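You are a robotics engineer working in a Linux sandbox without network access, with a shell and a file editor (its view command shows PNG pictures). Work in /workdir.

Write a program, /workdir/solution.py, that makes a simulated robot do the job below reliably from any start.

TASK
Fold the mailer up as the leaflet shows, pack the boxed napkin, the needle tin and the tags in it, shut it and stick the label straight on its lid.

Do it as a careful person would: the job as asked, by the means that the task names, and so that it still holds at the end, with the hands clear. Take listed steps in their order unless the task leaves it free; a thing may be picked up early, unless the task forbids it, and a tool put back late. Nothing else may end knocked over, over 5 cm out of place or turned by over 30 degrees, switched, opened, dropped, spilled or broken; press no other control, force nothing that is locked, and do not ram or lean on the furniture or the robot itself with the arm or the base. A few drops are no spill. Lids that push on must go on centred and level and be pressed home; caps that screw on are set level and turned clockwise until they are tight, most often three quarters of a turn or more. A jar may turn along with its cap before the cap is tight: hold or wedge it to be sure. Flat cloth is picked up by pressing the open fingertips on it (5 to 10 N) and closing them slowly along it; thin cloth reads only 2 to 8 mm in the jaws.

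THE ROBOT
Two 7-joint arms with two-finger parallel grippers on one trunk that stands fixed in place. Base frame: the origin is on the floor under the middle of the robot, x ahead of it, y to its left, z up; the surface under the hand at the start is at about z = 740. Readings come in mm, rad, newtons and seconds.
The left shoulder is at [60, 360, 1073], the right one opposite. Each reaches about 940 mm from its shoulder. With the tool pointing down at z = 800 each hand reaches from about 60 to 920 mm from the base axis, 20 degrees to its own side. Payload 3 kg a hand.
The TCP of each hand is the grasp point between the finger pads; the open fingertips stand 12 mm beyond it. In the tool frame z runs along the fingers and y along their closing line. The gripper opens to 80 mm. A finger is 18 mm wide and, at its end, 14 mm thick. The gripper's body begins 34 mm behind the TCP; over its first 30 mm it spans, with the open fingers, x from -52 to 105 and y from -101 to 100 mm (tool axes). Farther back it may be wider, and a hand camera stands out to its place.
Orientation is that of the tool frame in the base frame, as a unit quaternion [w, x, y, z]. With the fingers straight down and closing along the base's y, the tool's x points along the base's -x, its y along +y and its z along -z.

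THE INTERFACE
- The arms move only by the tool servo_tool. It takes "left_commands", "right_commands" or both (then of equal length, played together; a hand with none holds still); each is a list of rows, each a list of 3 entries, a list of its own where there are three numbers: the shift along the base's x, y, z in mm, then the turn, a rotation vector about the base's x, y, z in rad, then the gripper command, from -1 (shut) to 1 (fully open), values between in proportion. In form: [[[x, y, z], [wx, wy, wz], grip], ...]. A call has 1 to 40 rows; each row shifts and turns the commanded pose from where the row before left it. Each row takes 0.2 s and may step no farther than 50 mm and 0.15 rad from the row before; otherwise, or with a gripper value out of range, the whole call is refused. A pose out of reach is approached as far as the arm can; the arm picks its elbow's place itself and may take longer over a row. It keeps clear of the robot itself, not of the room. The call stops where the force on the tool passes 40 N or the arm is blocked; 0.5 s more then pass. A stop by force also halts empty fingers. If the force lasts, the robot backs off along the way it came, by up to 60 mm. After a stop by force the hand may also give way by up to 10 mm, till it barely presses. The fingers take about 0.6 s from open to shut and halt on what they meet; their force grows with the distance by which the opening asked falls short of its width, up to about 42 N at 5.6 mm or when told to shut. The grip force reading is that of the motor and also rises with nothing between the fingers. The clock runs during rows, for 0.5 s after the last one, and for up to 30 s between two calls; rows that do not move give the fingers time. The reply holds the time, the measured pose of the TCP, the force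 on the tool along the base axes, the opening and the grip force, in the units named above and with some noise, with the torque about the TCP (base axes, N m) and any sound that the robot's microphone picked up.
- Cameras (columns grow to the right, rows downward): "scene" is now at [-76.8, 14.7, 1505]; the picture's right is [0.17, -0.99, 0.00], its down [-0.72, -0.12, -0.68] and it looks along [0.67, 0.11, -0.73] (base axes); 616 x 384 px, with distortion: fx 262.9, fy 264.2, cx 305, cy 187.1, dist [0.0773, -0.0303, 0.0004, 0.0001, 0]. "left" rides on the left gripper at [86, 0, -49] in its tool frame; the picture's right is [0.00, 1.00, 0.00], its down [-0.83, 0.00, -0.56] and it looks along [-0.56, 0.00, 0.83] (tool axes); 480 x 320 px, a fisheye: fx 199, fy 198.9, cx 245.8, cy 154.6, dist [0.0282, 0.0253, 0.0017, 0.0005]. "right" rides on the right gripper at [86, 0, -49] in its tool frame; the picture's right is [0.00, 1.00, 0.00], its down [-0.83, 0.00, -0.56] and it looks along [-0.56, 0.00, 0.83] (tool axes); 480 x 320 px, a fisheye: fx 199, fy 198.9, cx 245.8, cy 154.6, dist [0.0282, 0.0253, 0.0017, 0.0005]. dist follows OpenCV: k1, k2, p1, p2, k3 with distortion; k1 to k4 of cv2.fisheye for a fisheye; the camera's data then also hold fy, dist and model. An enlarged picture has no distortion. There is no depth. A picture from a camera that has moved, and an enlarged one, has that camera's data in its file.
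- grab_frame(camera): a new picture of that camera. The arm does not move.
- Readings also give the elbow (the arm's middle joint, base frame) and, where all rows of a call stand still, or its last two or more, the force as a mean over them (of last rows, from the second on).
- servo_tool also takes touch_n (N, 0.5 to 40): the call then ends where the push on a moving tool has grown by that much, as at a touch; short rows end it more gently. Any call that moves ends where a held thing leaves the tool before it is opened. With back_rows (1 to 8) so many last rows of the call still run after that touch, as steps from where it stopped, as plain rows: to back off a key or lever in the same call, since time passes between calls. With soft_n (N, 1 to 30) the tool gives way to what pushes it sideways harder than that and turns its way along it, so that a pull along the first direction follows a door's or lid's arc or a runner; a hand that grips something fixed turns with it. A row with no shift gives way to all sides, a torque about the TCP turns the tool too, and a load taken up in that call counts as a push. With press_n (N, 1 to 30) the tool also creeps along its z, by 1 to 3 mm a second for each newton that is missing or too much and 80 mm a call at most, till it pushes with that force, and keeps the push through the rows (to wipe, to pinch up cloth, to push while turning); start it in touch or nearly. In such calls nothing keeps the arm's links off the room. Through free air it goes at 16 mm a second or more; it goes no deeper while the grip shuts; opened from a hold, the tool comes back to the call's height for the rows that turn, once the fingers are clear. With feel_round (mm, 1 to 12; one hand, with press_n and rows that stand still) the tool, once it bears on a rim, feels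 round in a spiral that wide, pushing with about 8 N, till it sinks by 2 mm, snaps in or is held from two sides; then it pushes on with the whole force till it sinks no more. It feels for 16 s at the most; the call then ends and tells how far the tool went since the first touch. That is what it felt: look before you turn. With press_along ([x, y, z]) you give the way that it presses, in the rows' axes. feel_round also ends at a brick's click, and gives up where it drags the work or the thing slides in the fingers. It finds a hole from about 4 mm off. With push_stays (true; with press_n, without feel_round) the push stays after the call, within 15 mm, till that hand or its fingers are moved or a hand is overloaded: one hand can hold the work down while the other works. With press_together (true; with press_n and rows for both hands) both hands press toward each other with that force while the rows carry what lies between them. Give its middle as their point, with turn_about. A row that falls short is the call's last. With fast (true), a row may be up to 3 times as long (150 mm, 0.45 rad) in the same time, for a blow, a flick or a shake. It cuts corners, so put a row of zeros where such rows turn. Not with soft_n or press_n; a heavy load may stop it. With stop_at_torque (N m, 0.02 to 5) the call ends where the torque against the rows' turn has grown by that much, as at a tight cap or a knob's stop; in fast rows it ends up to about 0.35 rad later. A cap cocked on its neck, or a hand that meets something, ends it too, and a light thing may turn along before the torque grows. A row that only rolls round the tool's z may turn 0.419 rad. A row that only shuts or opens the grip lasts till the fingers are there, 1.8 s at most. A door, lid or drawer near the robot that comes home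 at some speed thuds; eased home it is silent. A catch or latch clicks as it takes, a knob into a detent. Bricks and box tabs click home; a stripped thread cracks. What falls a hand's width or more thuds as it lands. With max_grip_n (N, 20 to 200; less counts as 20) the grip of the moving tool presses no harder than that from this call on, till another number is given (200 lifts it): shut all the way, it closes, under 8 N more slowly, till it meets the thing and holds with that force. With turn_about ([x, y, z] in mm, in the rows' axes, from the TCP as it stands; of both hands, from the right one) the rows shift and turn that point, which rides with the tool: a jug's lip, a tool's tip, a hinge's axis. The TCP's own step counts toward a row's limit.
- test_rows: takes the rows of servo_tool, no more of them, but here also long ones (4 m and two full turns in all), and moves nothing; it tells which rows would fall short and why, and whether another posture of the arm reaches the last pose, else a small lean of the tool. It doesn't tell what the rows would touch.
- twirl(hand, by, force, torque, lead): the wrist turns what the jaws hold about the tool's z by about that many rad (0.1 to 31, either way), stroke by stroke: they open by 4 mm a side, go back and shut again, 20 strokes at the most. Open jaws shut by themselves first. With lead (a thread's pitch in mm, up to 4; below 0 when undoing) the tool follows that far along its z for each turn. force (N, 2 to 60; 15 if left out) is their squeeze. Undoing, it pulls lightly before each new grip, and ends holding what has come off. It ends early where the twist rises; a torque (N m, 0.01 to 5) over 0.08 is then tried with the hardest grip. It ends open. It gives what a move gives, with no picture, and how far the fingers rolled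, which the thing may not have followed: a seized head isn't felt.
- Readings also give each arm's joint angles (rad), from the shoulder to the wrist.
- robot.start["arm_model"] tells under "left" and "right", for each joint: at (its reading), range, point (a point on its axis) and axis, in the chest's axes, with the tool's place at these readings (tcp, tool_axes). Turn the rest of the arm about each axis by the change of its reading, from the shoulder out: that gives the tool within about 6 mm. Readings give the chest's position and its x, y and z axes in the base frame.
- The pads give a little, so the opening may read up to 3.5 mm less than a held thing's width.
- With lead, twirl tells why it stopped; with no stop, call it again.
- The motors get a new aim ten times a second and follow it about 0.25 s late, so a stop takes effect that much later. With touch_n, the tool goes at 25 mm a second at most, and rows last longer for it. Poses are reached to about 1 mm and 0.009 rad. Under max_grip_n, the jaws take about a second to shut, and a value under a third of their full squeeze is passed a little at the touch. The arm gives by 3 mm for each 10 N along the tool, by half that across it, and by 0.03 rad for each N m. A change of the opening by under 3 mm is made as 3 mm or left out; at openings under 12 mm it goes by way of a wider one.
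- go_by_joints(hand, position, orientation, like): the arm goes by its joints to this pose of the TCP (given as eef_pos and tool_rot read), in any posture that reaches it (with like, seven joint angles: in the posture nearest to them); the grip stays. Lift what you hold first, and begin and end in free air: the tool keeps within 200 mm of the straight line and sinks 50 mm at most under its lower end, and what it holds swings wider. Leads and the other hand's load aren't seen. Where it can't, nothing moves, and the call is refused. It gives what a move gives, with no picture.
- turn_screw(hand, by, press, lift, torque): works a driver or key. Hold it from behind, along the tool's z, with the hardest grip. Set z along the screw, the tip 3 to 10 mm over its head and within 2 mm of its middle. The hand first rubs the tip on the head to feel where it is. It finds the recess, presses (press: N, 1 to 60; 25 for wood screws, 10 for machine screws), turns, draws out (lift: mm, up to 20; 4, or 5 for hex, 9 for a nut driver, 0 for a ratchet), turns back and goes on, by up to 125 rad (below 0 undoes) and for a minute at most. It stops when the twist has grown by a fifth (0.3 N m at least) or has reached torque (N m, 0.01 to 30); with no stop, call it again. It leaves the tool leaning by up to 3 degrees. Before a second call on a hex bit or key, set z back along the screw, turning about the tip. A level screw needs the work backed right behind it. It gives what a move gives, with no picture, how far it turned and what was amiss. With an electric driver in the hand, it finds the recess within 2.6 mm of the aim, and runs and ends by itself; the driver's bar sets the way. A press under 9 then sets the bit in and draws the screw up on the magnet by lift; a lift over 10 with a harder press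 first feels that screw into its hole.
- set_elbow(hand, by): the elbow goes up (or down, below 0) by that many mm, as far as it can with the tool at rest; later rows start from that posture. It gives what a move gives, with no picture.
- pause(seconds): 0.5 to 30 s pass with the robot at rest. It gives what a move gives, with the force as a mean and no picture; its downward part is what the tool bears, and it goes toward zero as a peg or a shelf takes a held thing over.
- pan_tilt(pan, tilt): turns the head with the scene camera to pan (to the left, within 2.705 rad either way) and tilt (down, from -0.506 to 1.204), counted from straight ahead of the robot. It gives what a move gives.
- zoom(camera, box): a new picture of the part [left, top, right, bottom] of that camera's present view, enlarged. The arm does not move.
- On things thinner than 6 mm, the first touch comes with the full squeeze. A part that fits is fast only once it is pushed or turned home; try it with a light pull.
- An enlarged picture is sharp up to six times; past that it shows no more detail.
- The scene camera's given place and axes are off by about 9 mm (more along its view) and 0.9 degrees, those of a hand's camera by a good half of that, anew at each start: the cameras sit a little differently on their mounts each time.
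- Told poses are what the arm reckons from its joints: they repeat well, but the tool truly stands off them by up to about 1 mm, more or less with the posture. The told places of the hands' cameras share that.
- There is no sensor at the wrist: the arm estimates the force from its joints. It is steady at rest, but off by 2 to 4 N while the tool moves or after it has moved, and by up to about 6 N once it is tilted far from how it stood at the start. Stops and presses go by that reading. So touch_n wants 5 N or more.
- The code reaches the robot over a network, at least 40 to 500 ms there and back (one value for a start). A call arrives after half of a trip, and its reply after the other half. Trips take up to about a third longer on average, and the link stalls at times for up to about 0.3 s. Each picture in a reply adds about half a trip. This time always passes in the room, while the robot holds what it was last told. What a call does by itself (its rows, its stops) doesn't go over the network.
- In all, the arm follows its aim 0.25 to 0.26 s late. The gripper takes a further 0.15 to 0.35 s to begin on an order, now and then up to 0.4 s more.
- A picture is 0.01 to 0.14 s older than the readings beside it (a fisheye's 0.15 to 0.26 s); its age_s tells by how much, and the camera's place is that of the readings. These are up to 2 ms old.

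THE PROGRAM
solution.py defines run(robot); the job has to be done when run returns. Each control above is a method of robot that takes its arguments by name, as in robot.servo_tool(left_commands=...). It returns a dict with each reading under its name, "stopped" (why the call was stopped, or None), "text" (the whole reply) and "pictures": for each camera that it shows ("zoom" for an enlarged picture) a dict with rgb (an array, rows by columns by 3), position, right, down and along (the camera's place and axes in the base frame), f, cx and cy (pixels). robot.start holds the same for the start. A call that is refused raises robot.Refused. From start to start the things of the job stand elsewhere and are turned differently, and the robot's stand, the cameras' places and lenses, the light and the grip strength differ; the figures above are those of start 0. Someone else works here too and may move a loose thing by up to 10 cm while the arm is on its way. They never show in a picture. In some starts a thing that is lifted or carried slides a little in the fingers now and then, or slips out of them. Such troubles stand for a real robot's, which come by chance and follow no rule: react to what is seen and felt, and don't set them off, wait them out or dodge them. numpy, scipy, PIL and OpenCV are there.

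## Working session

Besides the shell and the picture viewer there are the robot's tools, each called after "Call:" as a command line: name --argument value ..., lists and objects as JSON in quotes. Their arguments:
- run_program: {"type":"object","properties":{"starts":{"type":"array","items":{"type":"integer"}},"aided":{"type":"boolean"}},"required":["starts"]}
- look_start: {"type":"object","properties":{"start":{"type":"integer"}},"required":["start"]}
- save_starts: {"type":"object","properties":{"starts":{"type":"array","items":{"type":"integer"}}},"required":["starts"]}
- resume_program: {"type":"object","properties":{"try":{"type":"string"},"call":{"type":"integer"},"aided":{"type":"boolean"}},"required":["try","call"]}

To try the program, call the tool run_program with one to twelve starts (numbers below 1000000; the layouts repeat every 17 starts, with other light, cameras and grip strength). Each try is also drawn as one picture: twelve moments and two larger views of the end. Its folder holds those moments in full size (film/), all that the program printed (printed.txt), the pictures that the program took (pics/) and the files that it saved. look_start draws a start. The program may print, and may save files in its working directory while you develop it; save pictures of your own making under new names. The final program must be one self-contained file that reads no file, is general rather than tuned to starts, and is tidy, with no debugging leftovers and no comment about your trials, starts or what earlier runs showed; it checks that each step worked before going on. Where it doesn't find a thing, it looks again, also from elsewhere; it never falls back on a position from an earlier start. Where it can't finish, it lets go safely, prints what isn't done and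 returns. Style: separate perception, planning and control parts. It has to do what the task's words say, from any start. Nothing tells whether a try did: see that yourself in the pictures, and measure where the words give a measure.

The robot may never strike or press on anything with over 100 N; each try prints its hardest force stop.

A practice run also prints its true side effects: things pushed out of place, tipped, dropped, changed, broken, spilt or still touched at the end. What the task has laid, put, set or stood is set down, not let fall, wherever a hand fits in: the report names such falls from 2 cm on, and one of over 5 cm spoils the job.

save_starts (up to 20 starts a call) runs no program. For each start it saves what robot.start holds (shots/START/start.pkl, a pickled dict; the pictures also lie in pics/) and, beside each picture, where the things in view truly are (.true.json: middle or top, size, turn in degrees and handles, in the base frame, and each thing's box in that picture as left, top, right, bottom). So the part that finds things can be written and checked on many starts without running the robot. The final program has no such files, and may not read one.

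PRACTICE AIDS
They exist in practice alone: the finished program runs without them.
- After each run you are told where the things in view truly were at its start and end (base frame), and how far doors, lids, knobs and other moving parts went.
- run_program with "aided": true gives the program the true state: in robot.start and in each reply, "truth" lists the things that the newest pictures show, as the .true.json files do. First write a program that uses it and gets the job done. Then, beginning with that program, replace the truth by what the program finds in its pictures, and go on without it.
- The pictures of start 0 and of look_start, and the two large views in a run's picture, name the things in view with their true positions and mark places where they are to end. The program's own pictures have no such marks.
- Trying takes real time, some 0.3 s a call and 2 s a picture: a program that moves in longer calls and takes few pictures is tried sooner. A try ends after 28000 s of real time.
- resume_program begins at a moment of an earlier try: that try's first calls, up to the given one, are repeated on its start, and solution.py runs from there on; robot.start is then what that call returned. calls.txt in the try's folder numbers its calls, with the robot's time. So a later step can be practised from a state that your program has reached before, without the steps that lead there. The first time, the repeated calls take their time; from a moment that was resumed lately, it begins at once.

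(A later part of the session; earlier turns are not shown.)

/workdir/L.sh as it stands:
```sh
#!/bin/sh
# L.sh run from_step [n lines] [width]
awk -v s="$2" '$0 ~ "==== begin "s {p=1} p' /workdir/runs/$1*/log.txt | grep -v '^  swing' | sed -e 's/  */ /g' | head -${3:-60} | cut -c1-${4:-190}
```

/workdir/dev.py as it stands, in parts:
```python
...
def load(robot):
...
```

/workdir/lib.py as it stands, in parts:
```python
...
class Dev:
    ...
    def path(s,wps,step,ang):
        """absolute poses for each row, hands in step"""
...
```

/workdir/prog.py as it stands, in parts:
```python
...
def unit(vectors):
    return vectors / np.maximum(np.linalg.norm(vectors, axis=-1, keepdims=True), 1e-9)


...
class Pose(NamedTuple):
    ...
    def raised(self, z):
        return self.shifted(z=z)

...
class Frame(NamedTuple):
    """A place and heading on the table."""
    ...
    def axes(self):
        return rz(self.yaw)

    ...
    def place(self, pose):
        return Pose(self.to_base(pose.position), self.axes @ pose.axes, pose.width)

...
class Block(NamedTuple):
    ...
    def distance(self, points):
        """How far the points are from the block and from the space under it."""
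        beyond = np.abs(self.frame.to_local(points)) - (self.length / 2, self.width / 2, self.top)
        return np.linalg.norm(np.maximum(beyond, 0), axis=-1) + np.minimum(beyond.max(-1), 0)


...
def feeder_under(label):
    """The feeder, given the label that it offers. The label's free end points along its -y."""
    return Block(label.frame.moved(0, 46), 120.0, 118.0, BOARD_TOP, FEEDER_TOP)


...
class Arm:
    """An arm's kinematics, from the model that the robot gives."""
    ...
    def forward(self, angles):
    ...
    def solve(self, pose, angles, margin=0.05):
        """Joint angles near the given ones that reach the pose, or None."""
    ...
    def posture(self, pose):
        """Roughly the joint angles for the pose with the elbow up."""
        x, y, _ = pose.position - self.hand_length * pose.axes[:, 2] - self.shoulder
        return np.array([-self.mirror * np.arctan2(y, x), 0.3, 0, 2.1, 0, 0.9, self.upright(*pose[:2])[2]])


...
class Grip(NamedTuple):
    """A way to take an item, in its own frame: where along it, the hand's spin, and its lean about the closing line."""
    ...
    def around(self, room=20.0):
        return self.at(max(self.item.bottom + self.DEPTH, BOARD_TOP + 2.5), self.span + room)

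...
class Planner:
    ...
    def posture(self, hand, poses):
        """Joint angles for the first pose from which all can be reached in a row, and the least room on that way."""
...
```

```bash
cd /workdir && ./L.sh 095_start0 right_ears 52 230 | tail -39; grep -n "swing" runs/095_start0/log.txt | tail -12 | cut -c1-150
```

```text
 _ears:1868 t596 r at(117,63,148) lag(0,-1,0) F(1,1,0) w76 | L-88 li78 lfe-20 lbe-23 lw90 ri87 rbe-23 rw103
 _ears:1869 t599 r at(117,63,38) lag(0,0,0) F(2,1,1) w76 | li78 lfe-20 lbe-23 rt3 ri87 rbe-23 rw103
 _ears:1870 t601 r at(117,22,38) lag(0,0,0) F(2,3,1) w62 | li78 lfe-20 lbe-23 rt3 ri87 rfe-20
 _ears:1871 t606 r at(56,19,38) lag(0,0,0) F(3,1,0) w63 | F90 B92 li78 lfe-20 lbe-23 rbe90 rw96
 _ears:1872 t611 r at(24,45,37) lag(0,-1,-1) F(1,0,0) w62 | F90 B64 L-88 lo-4 li79 lfe-20 lbe-23 rbe156 rw96
 _ears:1874 t620 r at(56,19,37) lag(0,-1,-1) F(1,1,2) w62 | F90 B67 lo-3 li78 lfe-20 lbe-23 rfe-20 rbe92
 _ears:1875 t621 r at(56,19,149) lag(0,0,-1) F(0,1,0) w62 | F90 B67 lo-2 li78 lfe-20 lbe-23 rfe-20 rbe92 rw96
 _ears:1868 t625 r at(118,-64,147) lag(1,-1,-1) F(0,2,2) w76 | F90 lo-2 li78 lfe-20 lbe-23 lw90 ri87 rfe-20 rbe92
 _ears:1869 t627 r at(117,-64,37) lag(0,0,-1) F(1,2,2) w76 | lo-2 li78 lfe-20 lbe-23 rt3 ri87 rfe-20 rbe92
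 _ears:1870 t630 r at(117,-46,37) lag(0,-1,-1) F(1,-1,2) w16 | lo-2 li78 lfe-20 lbe-23 rt3 ri87 rfe-7 rbe92
 _ears:1871 t634 r at(79,-21,38) lag(1,-1,0) F(4,1,2) w17 | F92 li78 lfe-20 rt3 ri87 rfe89 rbe92
 TROUBLE ('a hand was held back',) ['perform:2262', 'right_ears:1882', '_ears:1872', 'go:1392'] F93 B67 L-88 T67 li87 lfe-20 lbe-21 lw90 rt3 ri87 rfe96 rbe92 rw96
 _ears:1872 t639 r at(51,-44,40) lag(12,2,2) F(25,1,7) w35 | F93 li87 lfe-20 lbe-21 ri87 rfe96 rbe92
 withdraw:1685 t641 l at(-172,2,36) lag(0,0,0) F(-4,-6,-1) w3 r at(52,-45,40) lag(1,-1,1) F(3,2,3) w32 | F77 lt2 li76 lfe-20 lbe-21 ri87 rfe132 rbe92
 let_go:1679 t643 l at(-172,2,36) lag(0,0,0) F(-2,-2,-1) w18 | F74 lt4 li80 lfe-20 lbe-21 ri87 rfe92 rbe92
 let_go:1680 t644 l at(-182,2,79) lag(0,1,-1) F(0,-4,1) w18 | F75 lt4 li82 lfe-20 rt3 ri87 rfe82 rbe92
 let_go:1679 t647 r at(51,-44,40) lag(0,0,0) F(1,0,0) w32 | F76 lt4 li82 lfe-20 rt3 ri87 rfe80 rbe92
 let_go:1680 t648 r at(51,-45,85) lag(0,-2,0) F(2,2,0) w32 | F76 lt4 li82 lfe-20 lbe-21 ri87 rfe68 rbe92
 withdraw:1690 t651 l at(-181,2,180) lag(1,0,0) F(-1,-2,1) w18 r at(51,-45,174) lag(0,-1,-1) F(0,0,1) w32 | F76 lt4 li82 lfe-20 lbe-21 ri87 rfe68 rbe92 rw96
 hover:1494 t652 l at(-252,38,180) lag(1,0,0) F(0,-3,0) w18 r at(123,-81,174) lag(0,-1,-1) F(1,1,0) w32 | lt4 li82 lfe-20 lbe-21 lw90 rt3 ri87 rfe68 rbe92
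 hover:1500 t663 l at(-90,30,260) lag(0,0,0) F(-2,-2,-1) w18 | F76 B76 L-86 T67 li82 lfe-20 lbe-21 lw90 rw96
 SEE reassess:1642 2 (492,229,-71) sup 233 mis 0.28 err[3.1 1.5] yaw0.8 
 LIKE reassess:1644 right front ear 35 true 68 {92: -8, 35: 0, -25: -177}
 LIKE reassess:1644 right back ear 92 true 92 {92: 0, 35: -885, -25: -976}
 SEE reassess:1642 2 (492,229,-71) sup 237 mis 0.25 err[3.1 1.5] yaw0.8 
 LIKE reassess:1644 right front ear 35 true 68 {92: -8, 35: 0, -25: -177}
 LIKE reassess:1644 right back ear 92 true 92 {92: 0, 35: -891, -25: -979}
 hover:1500 t670 l at(-160,0,175) lag(0,0,0) F(0,-2,2) w50 | F76 B76 L-86 T67 lt4 li82 lfe-20 lbe-21 lw90
 SEE see:1564 1 (491,227,-71) sup 156 mis 0.00 err[1.4 2.9] yaw0.8 li89/82 lw93/90 T65/67 F78/76 B77/76 L-88/-86 lfe-19/-20 lbe-20/-21
 approach:1508 t673 l at(-160,0,106) lag(0,0,0) F(-2,-2,-1) w50 | F76 B76 L-86 T67 lt4 li82 lfe-20 lbe-21 lw90
 SEE see:1564 1 (491,228,-71) sup 117 mis 0.13 err[1.7 2.9] yaw0.7 li88/82 lw86/90 T73/67 F97/76 B76/76 L-89/-86 lfe-31/-20 lbe-23/-21
 approach:1510 t676 l at(-159,0,81) lag(1,0,0) F(-2,-1,0) w50 | F76 B76 L-86 T67 lt4 li82 lfe-20 lbe-21 lw90
 take_hold:1713 t678 l at(-159,-1,36) lag(0,-1,0) F(-1,-2,-1) w50 | F76 B76 L-86 T67 lt4 li82 lfe-20 lbe-21 lw90
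 pinch:1674 t680 l at(-160,0,36) lag(0,0,0) F(-3,-3,-2) w3 | F76 B76 L-86 T67 lt5 li84 lfe-20 lbe-21 lw90
 slide:1707 t682 l at(-132,-13,36) lag(0,0,0) F(0,-3,-1) w3 | F76 B76 L-86 T67 lt5 li85 lfe-20 lbe-21 lw90
 _ears:1860 t683 l at(-166,1,34) lag(1,1,3) F(0,-4,10) w3 | F76 B76 L-86 T67 li78 lfe-20 lbe-21 lw90
 _ears:1863 t688 r at(117,63,138) lag(0,0,0) F(1,2,-1) w76 | li78 lfe-20 lbe-21 lw90 ri87 rfe68 rbe92 rw96
 SEE see:1564 1 (509,206,-63) sup 205 mis 0.00 err[1.8 1.2] yaw0.1 li78/78 ri87/87 rw92/96 lw86/90 lfe-20/-20 lbe-27/-21 rfe52/68 rbe85/92
 ! _ears:1868 ['right hand out of reach, approached as far as the arm can: row 23 (row 23: joint 7 at its end (1 is at the shoulder); short by 2.0 mm and 0.052 rad)']
301:  swing hover:1498 r t655 (440,-330,1032) [ 0.1 -0.5 -0.   2.6  0.   1.   0.1]
302:  swing hover:1498 l t659 (420,560,1032) [-0.5 -0.4  0.   2.6  0.   0.9 -0.5]
303:  swing hover:1498 l t662 (494,299,1012) [ 0.1 -0.3  0.   2.5 -0.   0.9 -1. ]
311:  swing hover:1498 l t668 (439,380,927) [-0.6 -0.3  0.5  2.8  0.2  0.6  0.1]
321:  swing _ears:1862 r t686 (619,132,910) [ 0.7  0.8  0.   1.3 -0.   1.1 -1.3]
335:  swing hover:1498 r t711 (440,-330,1032) [ 0.1 -0.5  0.   2.6  0.   1.   0.1]
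336:  swing hover:1498 l t716 (420,560,1032) [-0.5 -0.4  0.   2.6  0.   0.9 -0.5]
337:  swing hover:1498 l t718 (495,300,1012) [ 0.1 -0.2  0.   2.5  0.   0.9 -1. ]
345:  swing hover:1498 l t724 (437,349,927) [-0.5 -0.3  0.6  2.8  0.3  0.6  0.3]
355:  swing _ears:1862 r t742 (620,132,910) [ 0.7  0.8  0.   1.3 -0.   1.1 -1.3]
370:  swing hover:1498 r t766 (440,-330,1032) [ 0.1 -0.5  0.   2.6  0.   1.   0.1]
371:  swing hover:1498 l t771 (420,560,1032) [-0.5 -0.4  0.   2.6  0.   0.9 -0.5]
```

```bash
cd /workdir && for r in 095_start10 095_start9; do echo $r; grep -E "front_and_back:184[2-8]" runs/$r/log.txt | sed -e 's/  */ /g' | cut -c1-130;  ./L.sh $r left_side 200 150 | grep -E "_draw|_press_tab|_roll_in|^==|_raise" | sed -e 's/lfe.*//' | head -48; done
```

```text
095_start10
 front_and_back:1842 t476 l at(-77,38,52) lag(0,3,7) F(-4,11,22) w3 | F116 B145 L-140 T67 lt5 li84 lfe-28 lbe-16 lw90
 front_and_back:1845 t478 l at(-76,32,51) lag(0,3,6) F(-3,12,20) w3 | F130 B146 L-140 T67 lt5 li84 lfe-28 lbe-21 lw90
 front_and_back:1845 t479 l at(-77,28,51) lag(0,4,6) F(-2,13,18) w3 | F139 B147 L-140 T67 lt5 li84 lfe-28 lbe-24 lw90
 front_and_back:1845 t480 l at(-77,25,51) lag(0,5,6) F(-2,16,16) w3 | F141 B148 L-140 T67 lt5 li84 lfe-28 lbe-26 lw90
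 front_and_back:1845 t481 l at(-77,23,51) lag(0,6,6) F(-2,19,17) w3 | F140 B149 L-140 T67 lt5 li84 lfe-28 lbe-28 lw90
 front_and_back:1847 t496 l at(-76,31,51) lag(1,-4,6) F(0,-8,18) w3 | F130 B146 L-140 T67 lt5 li84 lfe-28 lbe-28 lw90
 front_and_back:1848 t499 l at(-77,88,83) lag(0,0,0) F(-1,-1,0) w3 | F96 B92 L-98 T67 li84 lfe-28 lbe-16 lw90 rfe-28
==== begin left_side
 _draw_back_wall:1891 t716 l at(-73,132,67) lag(0,0,0) F(1,0,2) w50 | F91 B68 L-86 T67 lbe89 lw90 ri86 rfe98 rbe88
 _draw_back_wall:1893 t721 l at(-75,105,70) lag(-2,1,2) F(-3,3,1) w3 | F91 B93 L-111 T67 lbe89 lw91 ri86 rfe98 rbe88
 _raise_wall:1898 t731 l at(-161,22,37) lag(0,0,0) F(2,-2,1) w49 | F91 lt5 li85 
 _raise_wall:1900 t736 l at(-149,22,75) lag(0,0,0) F(0,0,-3) w3 | F91 lo32 lt5 li54 
 _raise_wall:1901 t739 l at(-108,21,105) lag(0,-1,0) F(0,-1,0) w3 | F92 lo88 lt3 li-28 
 _raise_wall:1904 t750 l at(-130,21,96) lag(1,-1,0) F(1,0,0) w3 | F92 lo55 lt7 li28 
 _raise_wall:1905 t753 l at(-130,21,144) lag(1,-1,-1) F(1,-1,1) w40 | F91 B81 lt6 li12 lbe89 rt4 ri86 rfe98 rbe88
 _roll_in:1915 t755 l at(-210,5,97) lag(0,-1,-1) F(1,-1,2) w61 | F91 B81 lo48 lt6 li12 rt4 ri86 rfe98 rbe88
 _roll_in:1916 t761 l at(-76,4,78) lag(1,-2,0) F(1,0,0) w61 | F91 B81 lo90 lt12 li74 
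 _roll_in:1917 t764 l at(-68,5,29) lag(0,-1,0) F(-1,-2,3) w44 | F91 B81 lo90 lt13 li125 
 _roll_in:1919 t767 l at(-82,4,29) lag(0,-2,-1) F(2,2,1) w16 | F91 B81 lo90 lt43 li125 
 _press_tab:1925 t769 l at(-86,4,29) lag(0,-2,0) F(1,1,2) w9 | F91 B81 lo90 lt56 li123 
 _press_tab:1926 t770 l at(-86,4,29) lag(0,-2,0) F(-1,1,2) w9 | F91 B81 lo90 lt59 li121 
 _press_tab:1929 t772 l at(-86,4,29) lag(0,-2,0) F(1,0,2) w10 | F91 B81 lo90 lt60 li120 
 _press_tab:1933 t773 l at(-86,5,26) lag(0,-1,2) F(0,0,7) w10 | F91 B81 lo90 lt60 li119 
 _press_tab:1933 t774 l at(-86,5,25) lag(0,-1,4) F(0,-3,10) w10 | F91 B81 lo90 lt61 li119 
 _press_tab:1933 t776 l at(-86,6,24) lag(1,-1,6) F(-1,-6,18) w10 | F91 B81 lo90 lt64 li115 
 _press_tab:1933 t777 l at(-86,6,24) lag(1,0,9) F(-1,-8,25) w11 | F91 B81 lo90 lt71 li109 
 _press_tab:1933 t778 l at(-86,6,24) lag(1,0,12) F(-1,-10,29) w11 | F91 B81 lo90 lt74 li106 
 _press_tab:1934 t780 l at(-86,5,24) lag(0,-1,0) F(-2,0,1) w10 | F91 B81 lo90 lt73 li107 
 _draw_back_wall:1891 t792 r at(73,118,79) lag(0,-1,-1) F(1,-2,1) w50 | F91 B81 L-89 T66 lo90 lt68 li107 
 _draw_back_wall:1893 t796 r at(74,104,82) lag(1,2,0) F(2,4,0) w3 | F91 B91 L-98 T66 lo90 lt68 li105 
 _press_tab:1925 t798 l at(-87,3,27) lag(-1,-3,-2) F(-5,-5,1) w9 | B91 L-98 T66 lo90 lt67 li113 
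 _press_tab:1926 t799 l at(-87,3,27) lag(-1,-3,-2) F(-4,-5,2) w9 | B91 L-98 T66 lo90 lt67 li113 
 _press_tab:1929 t800 l at(-87,3,27) lag(-1,-3,-2) F(-4,-5,1) w9 | B91 L-98 T66 lo90 lt67 li113 
 _press_tab:1933 t802 l at(-88,3,25) lag(-1,-3,0) F(-3,-6,6) w10 | B91 L-98 T66 lo90 lt67 li113 
 _press_tab:1933 t803 l at(-88,3,24) lag(-1,-3,3) F(-3,-8,12) w10 | B91 L-98 T66 lo90 lt70 li110 
 _press_tab:1933 t804 l at(-88,4,23) lag(-1,-2,5) F(-4,-10,16) w10 | B91 L-98 T66 lo90 lt76 li104 
 ! _press_tab:1933 ['heard: click']
 _press_tab:1933 t806 l at(-88,4,23) lag(-1,-2,8) F(-4,-10,22) w10 | B91 L-98 T66 lo90 lt80 li100 
 _press_tab:1934 t807 l at(-87,3,23) lag(-1,-3,-1) F(-4,-5,4) w10 | B91 L-98 T66 lo90 lt80 li100 
== left_side t817.2 r968 (531,207,-90) B91 L-90 T66 lo90 lt79 li100 
==== begin right_side
 _raise_wall:1898 t837 r at(160,22,38) lag(0,0,0) F(0,-1,0) w50 | F91 lo90 lt78 li101 
 _raise_wall:1900 t842 r at(149,22,76) lag(0,0,1) F(-1,-2,-2) w3 | F91 lo90 lt78 li101 
 _raise_wall:1901 t845 r at(108,22,106) lag(0,0,1) F(-1,-4,0) w3 | F91 lo90 lt78 li101 
 _raise_wall:1904 t856 r at(130,23,97) lag(-1,1,1) F(-3,-3,-2) w3 | F91 lo90 lt78 li101 
 _raise_wall:1905 t859 r at(131,22,145) lag(0,0,0) F(0,-1,0) w40 | F91 B90 lo90 lt78 li101 
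 _roll_in:1915 t861 r at(210,6,98) lag(0,0,0) F(0,-1,2) w62 | F91 B90 lo90 lt78 li101 
 _roll_in:1916 t867 r at(76,6,78) lag(-1,0,0) F(0,-2,1) w62 | F91 lo90 lt78 li101 
 _roll_in:1917 t870 r at(67,5,30) lag(0,-1,1) F(1,-1,3) w46 | F91 lo90 lt78 li101 
 _roll_in:1919 t873 r at(80,5,30) lag(-2,-1,1) F(-4,-2,2) w18 | F91 lo90 lt78 li101 
 _press_tab:1925 t874 r at(84,6,29) lag(-2,0,0) F(-4,-3,-1) w12 | F91 lo90 lt78 li101 
 _press_tab:1926 t876 r at(85,6,29) lag(0,0,0) F(-1,0,-1) w9 | F91 lo90 lt78 li101 
 _press_tab:1929 t878 r at(85,6,29) lag(0,0,0) F(0,0,0) w9 | F91 lo90 lt78 li101 
 _press_tab:1933 t879 r at(85,6,28) lag(-1,0,4) F(3,-3,7) w9 | F91 lo90 lt78 li101 
 _press_tab:1933 t880 r at(85,6,28) lag(-1,0,7) F(3,-4,12) w9 | F91 lo90 lt78 li101 
095_start9
 front_and_back:1842 t583 l at(-75,40,54) lag(2,5,9) F(-2,14,20) w2 | F99 B146 L-138 T67 lt5 li86 lfe-18 lbe-17 lw90
 front_and_back:1845 t584 l at(-76,34,52) lag(1,5,7) F(-1,14,14) w2 | F114 B148 L-140 T67 lt5 li86 lfe-18 lbe-27 lw90
 front_and_back:1845 t586 l at(-76,30,52) lag(1,6,7) F(-2,18,15) w2 | F125 B149 L-140 T67 lt5 li86 lfe-18 lbe-29 lw90
 front_and_back:1845 t588 l at(-75,27,52) lag(2,7,7) F(-1,17,15) w2 | F134 B149 L-140 T67 lt5 li86 lfe-18 lbe-31 lw90
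 front_and_back:1845 t589 l at(-76,23,52) lag(1,7,7) F(0,18,14) w2 | F139 B150 L-140 T67 lt5 li86 lfe-18 lbe-33 lw90
 front_and_back:1847 t604 l at(-74,32,52) lag(3,-3,7) F(1,-5,16) w2 | F123 B148 L-140 T67 lt5 li86 lfe-18 lbe-32 lw90
 front_and_back:1848 t607 l at(-76,89,83) lag(1,0,0) F(0,1,-1) w2 | F93 B94 L-96 T67 li86 lfe-18 lbe-18 lw90 rfe-18
==== begin left_side
 _draw_back_wall:1891 t857 l at(-73,132,68) lag(0,0,1) F(0,2,-1) w50 | F91 B68 L-85 T67 lbe89 lw90 ri85 rfe95 rbe88
 _draw_back_wall:1893 t863 l at(-74,105,71) lag(-1,2,2) F(-4,7,4) w2 | F91 B93 L-110 T67 lbe89 lw90 ri85 rfe94 rbe88
 _raise_wall:1898 t874 l at(-160,22,37) lag(0,0,0) F(0,3,0) w50 | F91 lt4 li86 
 _raise_wall:1900 t879 l at(-149,22,75) lag(0,-1,-1) F(-1,-1,1) w2 | F91 lo29 lt4 li56 
 _raise_wall:1901 t883 l at(-109,21,105) lag(-1,-1,0) F(-2,2,-4) w2 | F91 lo85 lt2 li-26 
 _raise_wall:1904 t894 l at(-131,22,95) lag(0,0,-1) F(-1,1,-1) w2 | F91 lo52 lt6 li32 
 _raise_wall:1905 t897 l at(-130,21,144) lag(0,-1,0) F(0,0,0) w40 | F91 B82 lt6 li15 lbe89 rt4 ri85 rfe94 rbe87
 _roll_in:1915 t900 l at(-210,6,98) lag(0,0,0) F(0,1,2) w62 | F91 B82 lo47 lt6 li15 rt4 ri85 rfe94 rbe87
 _roll_in:1916 t906 l at(-76,5,78) lag(1,-1,0) F(1,0,0) w61 | F91 lo90 lt12 li74 
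 _roll_in:1917 t909 l at(-67,5,29) lag(1,-1,0) F(0,1,0) w45 | F91 B82 lo88 lt13 li126 
 ! _roll_in:1919 ['stopped in row 8 (left hand): the held thing left the tool; the commanded pose is now the measured one']
 STOP _roll_in:1919 stopped in row 8 (left hand): the held thing left the tool; the comman
 _roll_in:1919 t916 l at(-82,6,29) lag(0,0,0) F(3,3,0) w16 | F91 B82 lo90 lt49 li123 
 _press_tab:1925 t918 l at(-85,6,29) lag(1,0,0) F(5,1,-1) w9 | F91 B82 lo90 lt57 li123 
 _press_tab:1926 t920 l at(-84,6,29) lag(1,0,0) F(0,2,-1) w9 | F91 B82 lo90 lt58 li122 
 _press_tab:1929 t922 l at(-84,6,29) lag(1,0,0) F(1,2,-1) w9 | F91 B82 lo90 lt59 li120 
 _press_tab:1933 t924 l at(-85,6,28) lag(2,0,4) F(4,-1,8) w10 | F91 B82 lo90 lt60 li119 
 _press_tab:1933 t925 l at(-85,7,25) lag(2,1,4) F(4,0,8) w10 | F91 B82 lo90 lt61 li119 
 _press_tab:1933 t926 l at(-85,7,25) lag(2,1,6) F(3,-1,13) w9 | F91 B82 lo90 lt61 li118 
 _press_tab:1933 t928 l at(-85,7,24) lag(2,1,9) F(3,-4,20) w10 | F91 B82 lo90 lt66 li114 
 _press_tab:1933 t929 l at(-85,7,23) lag(1,1,11) F(3,-5,24) w10 | F91 B82 lo90 lt75 li106 
 ! _press_tab:1933 ['heard: click']
 _press_tab:1933 t930 l at(-85,7,22) lag(1,1,12) F(2,-7,29) w10 | F91 B82 lo90 lt81 li99 
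 _press_tab:1934 t933 l at(-85,6,24) lag(1,0,-1) F(1,1,-1) w10 | F91 B88 lo90 lt84 li97 
== left_side t947.0 r1037 (556,208,-90) F91 L-89 lo90 lt82 li97 
==== begin right_side
 _raise_wall:1898 t971 r at(160,22,39) lag(0,0,1) F(0,1,2) w50 | F91 lo90 lt82 li98 
 _raise_wall:1900 t976 r at(149,22,77) lag(0,0,1) F(1,1,-3) w2 | F91 lo90 lt82 li98 
 _raise_wall:1901 t980 r at(109,22,106) lag(1,0,0) F(2,0,-1) w2 | F91 lo90 lt82 li98 
 _raise_wall:1904 t992 r at(130,23,96) lag(0,1,1) F(-2,1,0) w2 | F91 lo90 lt82 li98 
 _raise_wall:1905 t995 r at(130,22,146) lag(0,0,1) F(-2,1,1) w40 | F91 B88 lo90 lt82 li98 
 _roll_in:1915 t997 r at(210,6,98) lag(0,0,0) F(1,0,0) w62 | F91 B88 lo90 lt82 li98 
 _roll_in:1916 t1003 r at(77,6,79) lag(0,0,1) F(1,1,2) w62 | F91 lo90 lt82 li98 
 _roll_in:1917 t1007 r at(67,6,29) lag(0,0,0) F(2,2,3) w45 | F91 lo90 lt82 li98 
 ! _roll_in:1919 ['stopped in row 8 (right hand): the held thing left the tool; the commanded pose is now the measured one']
 STOP _roll_in:1919 stopped in row 8 (right hand): the held thing left the tool; the comma
 _roll_in:1919 t1014 r at(82,6,30) lag(0,0,1) F(-3,2,3) w15 | F91 lo90 lt81 li98 
 _press_tab:1925 t1015 r at(85,6,29) lag(0,0,0) F(-2,2,4) w9 | F91 lo90 lt81 li98 
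 _press_tab:1926 t1017 r at(85,6,29) lag(0,0,0) F(-1,1,2) w9 | F91 lo90 lt81 li98 
 _press_tab:1929 t1019 r at(85,6,29) lag(0,0,0) F(-1,2,1) w9 | F91 lo90 lt81 li98 
 _press_tab:1933 t1021 r at(85,6,28) lag(-1,0,4) F(1,-1,9) w10 | F91 lo90 lt81 li98 
 _press_tab:1933 t1022 r at(85,7,26) lag(-1,1,5) F(1,1,10) w10 | F91 lo90 lt81 li98 
 _press_tab:1933 t1023 r at(85,7,25) lag(-1,1,7) F(3,-1,16) w10 | F91 lo90 lt81 li98 
 _press_tab:1933 t1025 r at(85,7,25) lag(-1,1,10) F(4,-3,19) w10 | F91 lo90 lt81 li98 
 _press_tab:1933 t1026 r at(85,7,25) lag(-1,1,13) F(5,-4,25) w10 | F91 lo90 lt81 li98 
 ! _press_tab:1933 ['heard: click']
 _press_tab:1933 t1027 r at(85,8,23) lag(-2,2,13) F(5,-4,25) w10 | F90 lo90 lt81 li98 
```

```bash
cd /workdir && awk '/==== begin napkin/{p=1} p' runs/095_start9/log.txt | sed -e 's/  */ /g' -e 's/| .*//' | grep -vE "LIKE|hover|SEE|approach" | head -75 | cut -c1-150
```

```text
==== begin napkin
 FIND _spot:1588 boxed napkin (815,-198,79) score 0.64 err[ 1. -2.3] yaw-1.0 z14 0.0s
 FIND _spot:1589 boxed napkin (815,-198,79) score 0.64 err[ 1. -2.3] yaw-0.9 z14 0.1s
 FIND _spot:1590 boxed napkin (815,-198,79) score 0.64 err[ 1. -2.3] yaw-0.9 z14 0.0s
 FIND _spot:1588 tags (907,-170,82) score 0.83 err[0.7 1.6] yaw-1.8 z14 0.0s
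 FIND _spot:1589 tags (907,-170,82) score 0.83 err[0.7 1.5] yaw-1.6 z14 0.1s
 FIND _spot:1590 tags (907,-170,82) score 0.83 err[0.7 1.5] yaw-1.6 z14 0.0s
 FIND _spot:1588 needle tin (881,-263,72) score 0.95 err[ 1.5 -2.8] yaw-1.3 z14 0.0s
 FIND _spot:1589 needle tin (881,-263,72) score 0.95 err[ 1.4 -2.7] yaw-1.3 z14 0.1s
 FIND _spot:1590 needle tin (881,-263,72) score 0.95 err[ 1.4 -2.7] yaw-1.3 z14 0.0s
 FIND still_there:1616 boxed napkin (816,-198,79) score 0.84 err[ 1.1 -0.5] yaw-0.5 z14 0.0s
 _descend:1997 t1094 r at(-48,0,42) lag(0,0,0) F(0,-1,2) w80 
 FIND still_there:1616 boxed napkin (802,-182,81) score 0.53 err[12.3 0.7] yaw0.5 z14 0.0s
 FIND _spot:1588 boxed napkin (799,-181,81) score 0.35 err[11.2 -2.1] yaw0.5 z14 0.0s
 FIND _spot:1589 boxed napkin (800,-170,81) score 0.56 err[ 0.9 -2.6] yaw0.3 z14 0.1s
 FIND _spot:1590 boxed napkin (800,-170,81) score 0.56 err[ 0.9 -2.6] yaw0.3 z14 0.0s
 FIND _spot:1588 tags (908,-169,81) score 0.82 err[0.2 2. ] yaw-0.8 z14 0.0s
 FIND _spot:1589 tags (908,-170,81) score 0.82 err[0.2 1.9] yaw-0.6 z14 0.0s
 FIND _spot:1590 tags (908,-170,81) score 0.82 err[0.2 1.9] yaw-0.6 z14 0.0s
 FIND _spot:1588 needle tin (881,-263,73) score 0.94 err[ 1.4 -2.8] yaw-2.3 z14 0.0s
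 FIND _spot:1589 needle tin (881,-263,73) score 0.94 err[ 1.4 -2.8] yaw-2.3 z14 0.1s
 FIND _spot:1590 needle tin (881,-263,73) score 0.94 err[ 1.4 -2.8] yaw-2.3 z14 0.0s
 FIND still_there:1616 boxed napkin (802,-171,81) score 0.93 err[ 1.1 -0.7] yaw-0.2 z14 0.0s
 _descend:1997 t1114 r at(-48,0,44) lag(0,0,1) F(-1,-1,4) w80 
 FIND still_there:1616 boxed napkin (803,-168,80) score 0.81 err[-2.2 -0.1] yaw1.3 z14 0.0s
 _descend:1999 t1117 r at(-48,0,15) lag(-1,0,0) F(0,0,3) w80 
 _shift:2010 t1119 r at(-48,0,15) lag(0,0,0) F(0,0,3) w49 
 _shift:2011 t1124 r at(-256,-18,19) lag(1,0,0) F(0,-1,1) w49 
 _shift:2013 t1125 r at(-257,-18,10) lag(1,1,0) F(-1,0,2) w49 
 _shift:2014 t1127 r at(-257,-18,10) lag(0,1,0) F(-1,0,2) w63 
 FIND _spot:1588 boxed napkin (767,-369,96) score 0.51 err[-2.1 -7.1] yaw-0.4 z8 0.0s
 FIND _spot:1589 boxed napkin (775,-373,96) score 0.49 err[2.7 1.1] yaw-0.1 z8 0.1s
 FIND _spot:1590 boxed napkin (770,-371,96) score 0.63 err[ 0.4 -3.6] yaw-0.1 z8 0.0s
 FIND _spot:1588 tags (909,-166,81) score 0.69 err[-3. 2.7] yaw-0.8 z14 0.0s
 FIND _spot:1589 tags (909,-167,81) score 0.69 err[-3. 2.9] yaw-0.8 z14 0.0s
 FIND _spot:1590 tags (909,-167,81) score 0.69 err[-3. 2.9] yaw-0.8 z14 0.0s
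 FIND _spot:1588 needle tin (881,-263,72) score 0.95 err[ 2. -2.1] yaw-1.3 z14 0.0s
 FIND _spot:1589 needle tin (881,-263,72) score 0.95 err[ 1.9 -2.3] yaw-1.2 z14 0.1s
 FIND _spot:1590 needle tin (881,-263,72) score 0.95 err[ 1.9 -2.3] yaw-1.2 z14 0.0s
 FIND still_there:1616 boxed napkin (772,-370,96) score 0.77 err[-0.3 -2. ] yaw-0.4 z8 0.0s
 _descend:1997 t1144 r at(0,0,40) lag(0,0,0) F(0,0,1) w70 
 FIND still_there:1616 boxed napkin (770,-369,93) score 0.56 err[-0.8 -3.9] yaw2.5 z8 0.0s
 _descend:1999 t1147 r at(0,0,13) lag(0,0,0) F(1,-1,1) w70 
 _take:2035 t1149 r at(0,0,12) lag(0,0,0) F(1,-1,1) w49 
 FIND _centred:2048 boxed napkin (594,199,-71) score 0.39 err[ 0. -3.1] yaw0.6 z76 0.0s
 _set_in:2057 t1165 r at(0,0,35) lag(0,0,1) F(1,0,0) w49 
 _set_in:2058 t1166 r at(0,0,24) lag(0,0,0) F(1,0,0) w49 
 _set_in:2061 t1168 r at(0,0,24) lag(0,0,0) F(1,0,0) w54 
 _set_in:2064 t1170 r at(0,0,24) lag(0,0,0) F(1,0,0) w38 
 FIND _in_box:2072 boxed napkin (593,194,-69) score 0.59 err[-4.2 0.3] yaw-0.6 z11 0.0s
== napkin t1176.9 r1286 (590,199,-70) L-87 lw91 rw94 napkin(2,1,11)y0.0
==== begin needle_tin
 FIND _spot:1588 needle tin (881,-263,72) score 0.97 err[ 1.3 -2.4] yaw-1.3 z14 0.0s
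 FIND _spot:1589 needle tin (881,-263,73) score 0.97 err[ 1.6 -2.7] yaw-2.0 z14 0.1s
 FIND _spot:1590 needle tin (881,-263,73) score 0.97 err[ 1.6 -2.7] yaw-2.0 z14 0.0s
 FIND _spot:1588 tags (908,-169,81) score 0.75 err[-0.5 1.8] yaw-0.8 z14 0.0s
 FIND _spot:1589 tags (908,-169,81) score 0.75 err[-0.4 1.7] yaw-0.8 z14 0.1s
 FIND _spot:1590 tags (908,-169,81) score 0.76 err[-0.4 1.6] yaw-0.8 z14 0.0s
 FIND still_there:1616 needle tin (883,-263,71) score 1.00 err[ 1.5 -0.4] yaw-0.4 z14 0.0s
 _descend:1997 t1194 r at(0,0,43) lag(0,0,1) F(1,-1,3) w75 
 FIND still_there:1616 needle tin (884,-264,71) score 1.00 err[2. 0.3] yaw-0.4 z14 0.0s
 _descend:1999 t1197 r at(0,0,14) lag(0,0,0) F(1,-3,3) w75 
 _shift:2010 t1199 r at(0,0,14) lag(0,0,0) F(1,-3,2) w54 
 _shift:2011 t1202 r at(-97,26,18) lag(0,0,0) F(2,-2,1) w54 
 _shift:2013 t1203 r at(-97,26,9) lag(0,0,0) F(2,-2,2) w54 
 _shift:2014 t1205 r at(-97,26,9) lag(-1,0,0) F(2,-2,3) w68 
 FIND _spot:1588 needle tin (825,-346,70) score 0.59 err[-0.3 -2.3] yaw0.6 z8 0.0s
 FIND _spot:1589 needle tin (825,-346,71) score 0.58 err[-0.5 -2.3] yaw0.1 z8 0.1s
 FIND _spot:1590 needle tin (828,-347,70) score 0.68 err[-0.7 0.7] yaw1.0 z8 0.0s
 FIND _spot:1588 tags (908,-168,82) score 0.72 err[-1.8 2.1] yaw-1.8 z14 0.0s
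 FIND _spot:1589 tags (908,-168,82) score 0.71 err[-1.6 2.2] yaw-1.6 z14 0.0s
 FIND _spot:1590 tags (908,-168,82) score 0.72 err[-1.6 2.1] yaw-1.6 z14 0.0s
 FIND still_there:1616 needle tin (827,-349,69) score 0.68 err[1.6 1. ] yaw2.3 z8 0.0s
 _descend:1997 t1223 r at(0,0,40) lag(0,0,0) F(0,-1,0) w53 
 FIND still_there:1616 needle tin (822,-352,71) score 0.55 err[ 6.1 -3.3] yaw-0.4 z8 0.0s
```

View /workdir/runs/095_start9/film.png

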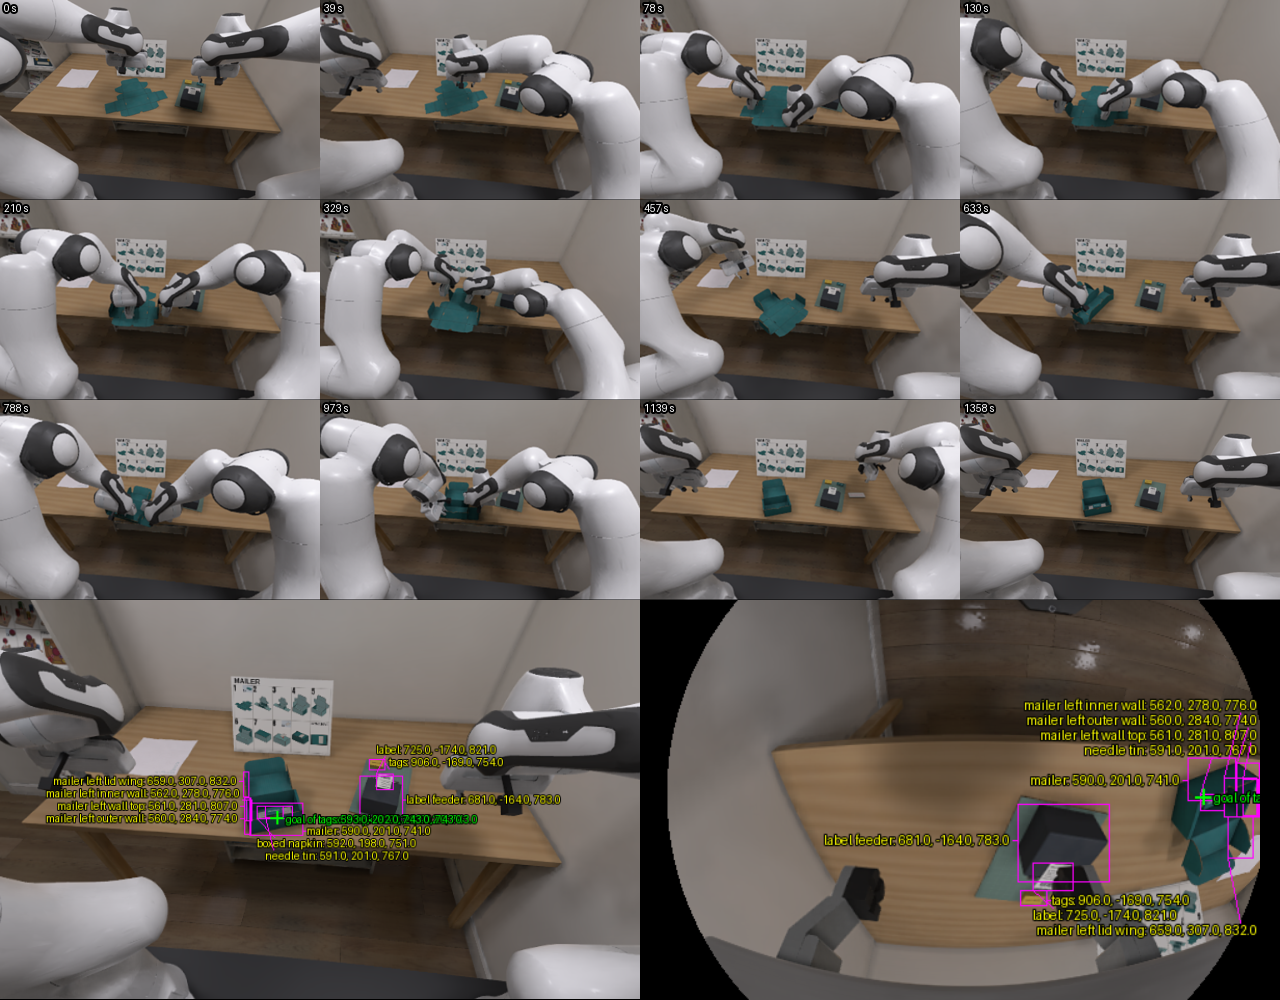

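```bash
cd /workdir && awk '/==== begin tags/{p=1} p' runs/095_start9/log.txt | sed -e 's/  */ /g' -e 's/| .*//' | grep -vE "LIKE|SEE|approach|_spot" | head -22 | cut -c1-200; cat /tmp/t8.py
```

```text
==== begin tags
 swing hover:1498 r t1257 (730,-196,1002) [ 0.3 0.5 -0. 1.6 0. 1.1 0.2]
 hover:1500 t1258 r at(730,-196,250) lag(0,0,0) F(2,1,1) w80 
 swing hover:1498 r t1265 (901,-169,930) [ 0.4 1. -0.3 1.2 -0.2 0.3 -2.5]
 hover:1500 t1267 r at(0,0,181) lag(0,0,0) F(1,-3,2) w75 
 FIND still_there:1616 tags (906,-171,80) score 1.00 err[1.6 0. ] yaw-0.0 z14 0.0s
 ! _descend:1997 ['the right forearm leant on something, up to 19 N', 'stopped in row 6 (right hand): the arm was blocked (forearm on something outside); the commanded pose is now the measured one']
 STOP _descend:1997 stopped in row 6 (right hand): the arm was blocked (forearm on somethi
 TROUBLE ('a move was stopped: stopped in row 6 (right hand): the arm was blocked (forearm on something outside); the commanded pose is now the measured one',) ['tags:2098', '_stow:2081', '_take:2033'
 _descend:1997 t1271 r at(1,0,46) lag(0,0,0) F(0,-3,0) w75 
 ! withdraw:1685 ['the right forearm leant on something, up to 9 N']
 withdraw:1685 t1272 l at(635,605,280) lag(0,0,0) F(-1,-2,0) w40 r at(1,0,46) lag(0,0,0) F(0,-3,0) w75 
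 ! let_go:1679 ['the right forearm leant on something, up to 7 N']
 let_go:1679 t1273 r at(1,0,46) lag(0,0,0) F(0,-3,0) w75 
 ! let_go:1680 ['the right forearm leant on something, up to 6 N']
 let_go:1680 t1274 r at(1,29,80) lag(0,0,-1) F(0,-3,1) w75 
 withdraw:1690 t1277 r at(0,29,180) lag(-1,0,-1) F(1,-3,1) w75 
 swing hover:1498 r t1282 (731,-198,1002) [ 0.3 0.5 -0. 1.5 0. 1.1 0.2]
 hover:1500 t1283 r at(731,-198,250) lag(0,0,0) F(2,0,0) w80 
 swing hover:1498 r t1290 (900,-169,930) [ 0.4 1. -0.3 1.2 -0.2 0.4 -2.5]
 hover:1500 t1292 r at(0,0,181) lag(0,0,0) F(1,-1,2) w75 
 FIND still_there:1616 tags (906,-171,80) score 1.00 err[ 1.6 -0.1] yaw0.1 z14 0.0s
import sys; sys.path.insert(0,'/workdir')
from prog import *
import pickle,time
np.set_printoptions(precision=2, suppress=True, linewidth=200)
R=pickle.load(open('/workdir/state/rooms.pkl','rb'))
for s,(st,now,room,things) in R.items():
    if len(sys.argv)>1 and str(s) not in sys.argv[1:]: continue
    things['feeder']=feeder_under(things['label']); P=Planner({h:Arm(st,h) for h in HANDS},room,things); t=time.time()
    lg=P.label_grip(); L=things['label'].frame
    q,rm=P.posture('right',[L.place(p) for p in lg.taking()])
    folds={'front':90,'back':89,'lid':-88,'tuck':67,**{f'{h} {n}':90 for h in HANDS for n in('outer','top','inner','front ear','back ear','wing')}}
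    task=box_task(lg); box=P.placement(task,folds,Frame(521,210,-92))
    q2,rm2=P.posture('right',[box.place(p) for p in lg.laying()])
    q3,rm3=P.posture('right',[L.place(p) for p in lg.taking()]+[box.place(p) for p in lg.laying()])
    print(f'{s:2d} label{np.array(L).round()} box{np.array(box).round()} slant{lg.slant} room{rm:.2f} put{rm2:.2f} both{rm3:.2f}',q,q2,'%.0fs'%(time.time()-t))
print(P.arms['right'].limits.T)
```

```bash
cd /workdir && cat /tmp/t7.py; cat > /tmp/t10.py <<'E'
import sys; sys.path.insert(0,'/workdir')
from prog import *
import pickle
np.set_printoptions(precision=2, suppress=True, linewidth=200)
R=pickle.load(open('/workdir/state/rooms.pkl','rb'))
st,now,room,things=R[9]; things['feeder']=feeder_under(things['label'])
arm=Arm(st,'right'); print(arm.hand_length,arm.wrist_offset,arm.upper_arm,arm.forearm)
q=np.array([0.4,1.,-0.3,1.2,-0.2,0.3,-2.5]); p=arm.forward(q)[0]; print(p.position,p.axes[:,2])
f=Frame(906,-171,80)
for lean in (-40,40,-30,30):
  for spin in (0,180):
    pose=f.place(Grip(things['tags'],0,spin,lean).around().raised(46-14))
    if pose.axes[0,2]<0: continue
    qq=arm.solve(pose,arm.posture(pose))
    if qq is not None:
        pts=arm.forward(qq)[1]; print(lean,spin,qq,pts[5],things['feeder'].distance(pts[5]),things['feeder'].distance(pts[5]+0.2*(pts[3]-pts[5])),pts[3])
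E
python3 /tmp/t10.py
```

```text
import sys; sys.path.insert(0,'/workdir')
from prog import *
import pickle,time
np.set_printoptions(precision=2, suppress=True, linewidth=200)
R=pickle.load(open('/workdir/state/rooms.pkl','rb'))
for s,(st,now,room,things) in R.items():
    if len(sys.argv)>1 and str(s) not in sys.argv[1:]: continue
    things['feeder']=feeder_under(things['label']); P=Planner({h:Arm(st,h) for h in HANDS},room,things); t=time.time()
    lg=P.label_grip(); L=things['label'].frame
    q,rm=P.posture('right',[L.place(lg.at_feeder(*p)) for p in ((-70,70,36),(-30,3,36),(-20,90))])
    folds={'front':90,'back':89,'lid':-88,'tuck':67,**{f'{h} {n}':90 for h in HANDS for n in('outer','top','inner','front ear','back ear','wing')}}
    task=box_task(lg); box=P.placement(task,folds,Frame(521,210,-92))
    q2,rm2=P.posture('right',[box.place(lg.at_lid(*p)) for p in ((-20,120),(-24,21),(-80,21))])
    txt=f'{s:2d} slant{lg.slant} room{rm:.2f} put{rm2:.2f}'
    for n in ITEMS:
        pk=Picker(P,n,box); g,c=pk.grip()
        if c>0.8:
            sh=pk.shift(); txt+=f' | {c:.1f} {"drag" if sh.gripped else "push"}{sh.start.position.round()}->{sh.end.position.round()[:2]} z{-sh.start.axes[:,2]} {sh.cost:.1f}'
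        del things[n]
    print(txt,'%.0fs'%(time.time()-t))
207.06104000000013 88.09787648529566 326.5832359445291 392.7051820386382
[ 911.27 -191.53  923.41] [ 0.66 -0.1  -0.74]
-40 180 [ 0.36  1.23 -0.24  1.05 -0.41  0.27  0.9 ] [ 713.9  -207.06  919.29] 98.28774822996672 134.76434374332774 [ 370.66 -263.2  1101.65]
40 0 [ 0.36  1.23 -0.24  1.05 -0.41  0.27 -2.24] [ 713.95 -207.02  919.33] 98.32931132909471 134.7844920831346 [ 370.67 -263.22 1101.59]
-30 180 [ 0.3   1.27 -0.12  0.91 -0.23  0.51  0.65] [ 728.84 -193.59  940.69] 119.69321502086746 149.5299167562565 [ 374.18 -272.21 1089.88]
30 0 [ 0.3   1.27 -0.12  0.91 -0.23  0.51 -2.5 ] [ 728.91 -193.55  940.73] 119.72954266654233 149.53263449090935 [ 374.2  -272.23 1089.75]
```

```bash
cd /workdir && cat >> /tmp/t10.py <<'E'
        ax=arm.forward(qq)[2][5]; al=pose.axes[:,2]; sd=unit(pose.position-arm.hand_length*al-pts[5]); print('   axis6',ax,'side x along',np.cross(sd,al), [round(float(things['feeder'].distance(pts[5]+s*ax))) for s in (-90,90)])
E
python3 /tmp/t10.py; python3 -c "
import pickle; m=pickle.load(open('/workdir/shots/0/start.pkl','rb'))['arm_model']
for h in m: print(h,m[h]['axis'][5],m[h]['range'])"
```

```text
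207.06104000000013 88.09787648529566 326.5832359445291 392.7051820386382
[ 911.27 -191.53  923.41] [ 0.66 -0.1  -0.74]
-40 180 [ 0.36  1.23 -0.24  1.05 -0.41  0.27  0.9 ] [ 713.9  -207.06  919.29] 98.28774822996672 134.76434374332774 [ 370.66 -263.2  1101.65]
   axis6 [-0.48  0.72 -0.5 ] side x along [-0.48  0.72 -0.5 ] [152, 53]
40 0 [ 0.36  1.23 -0.24  1.05 -0.41  0.27 -2.24] [ 713.95 -207.02  919.33] 98.32931132909471 134.7844920831346 [ 370.67 -263.22 1101.59]
   axis6 [-0.48  0.72 -0.5 ] side x along [-0.48  0.72 -0.5 ] [152, 53]
-30 180 [ 0.3   1.27 -0.12  0.91 -0.23  0.51  0.65] [ 728.84 -193.59  940.69] 119.69321502086746 149.5299167562565 [ 374.18 -272.21 1089.88]
   axis6 [-0.37  0.88 -0.3 ] side x along [-0.37  0.88 -0.3 ] [156, 93]
30 0 [ 0.3   1.27 -0.12  0.91 -0.23  0.51 -2.5 ] [ 728.91 -193.55  940.73] 119.72954266654233 149.53263449090935 [ 374.2  -272.23 1089.75]
   axis6 [-0.37  0.88 -0.3 ] side x along [-0.37  0.88 -0.3 ] [156, 93]
left [0.0044, 1.0, -0.0002] [[-2.86234, 2.86234], [-1.72788, 1.72788], [-2.86234, 2.86234], [0.10472, 3.03687], [-2.86234, 2.86234], [-0.57596, 3.12414], [-3.64774, 2.07694]]
right [-0.2801, 0.96, 0.0016] [[-2.86234, 2.86234], [-1.72788, 1.72788], [-2.86234, 2.86234], [0.10472, 3.03687], [-2.86234, 2.86234], [-0.57596, 3.12414], [-3.64774, 2.07694]]
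```

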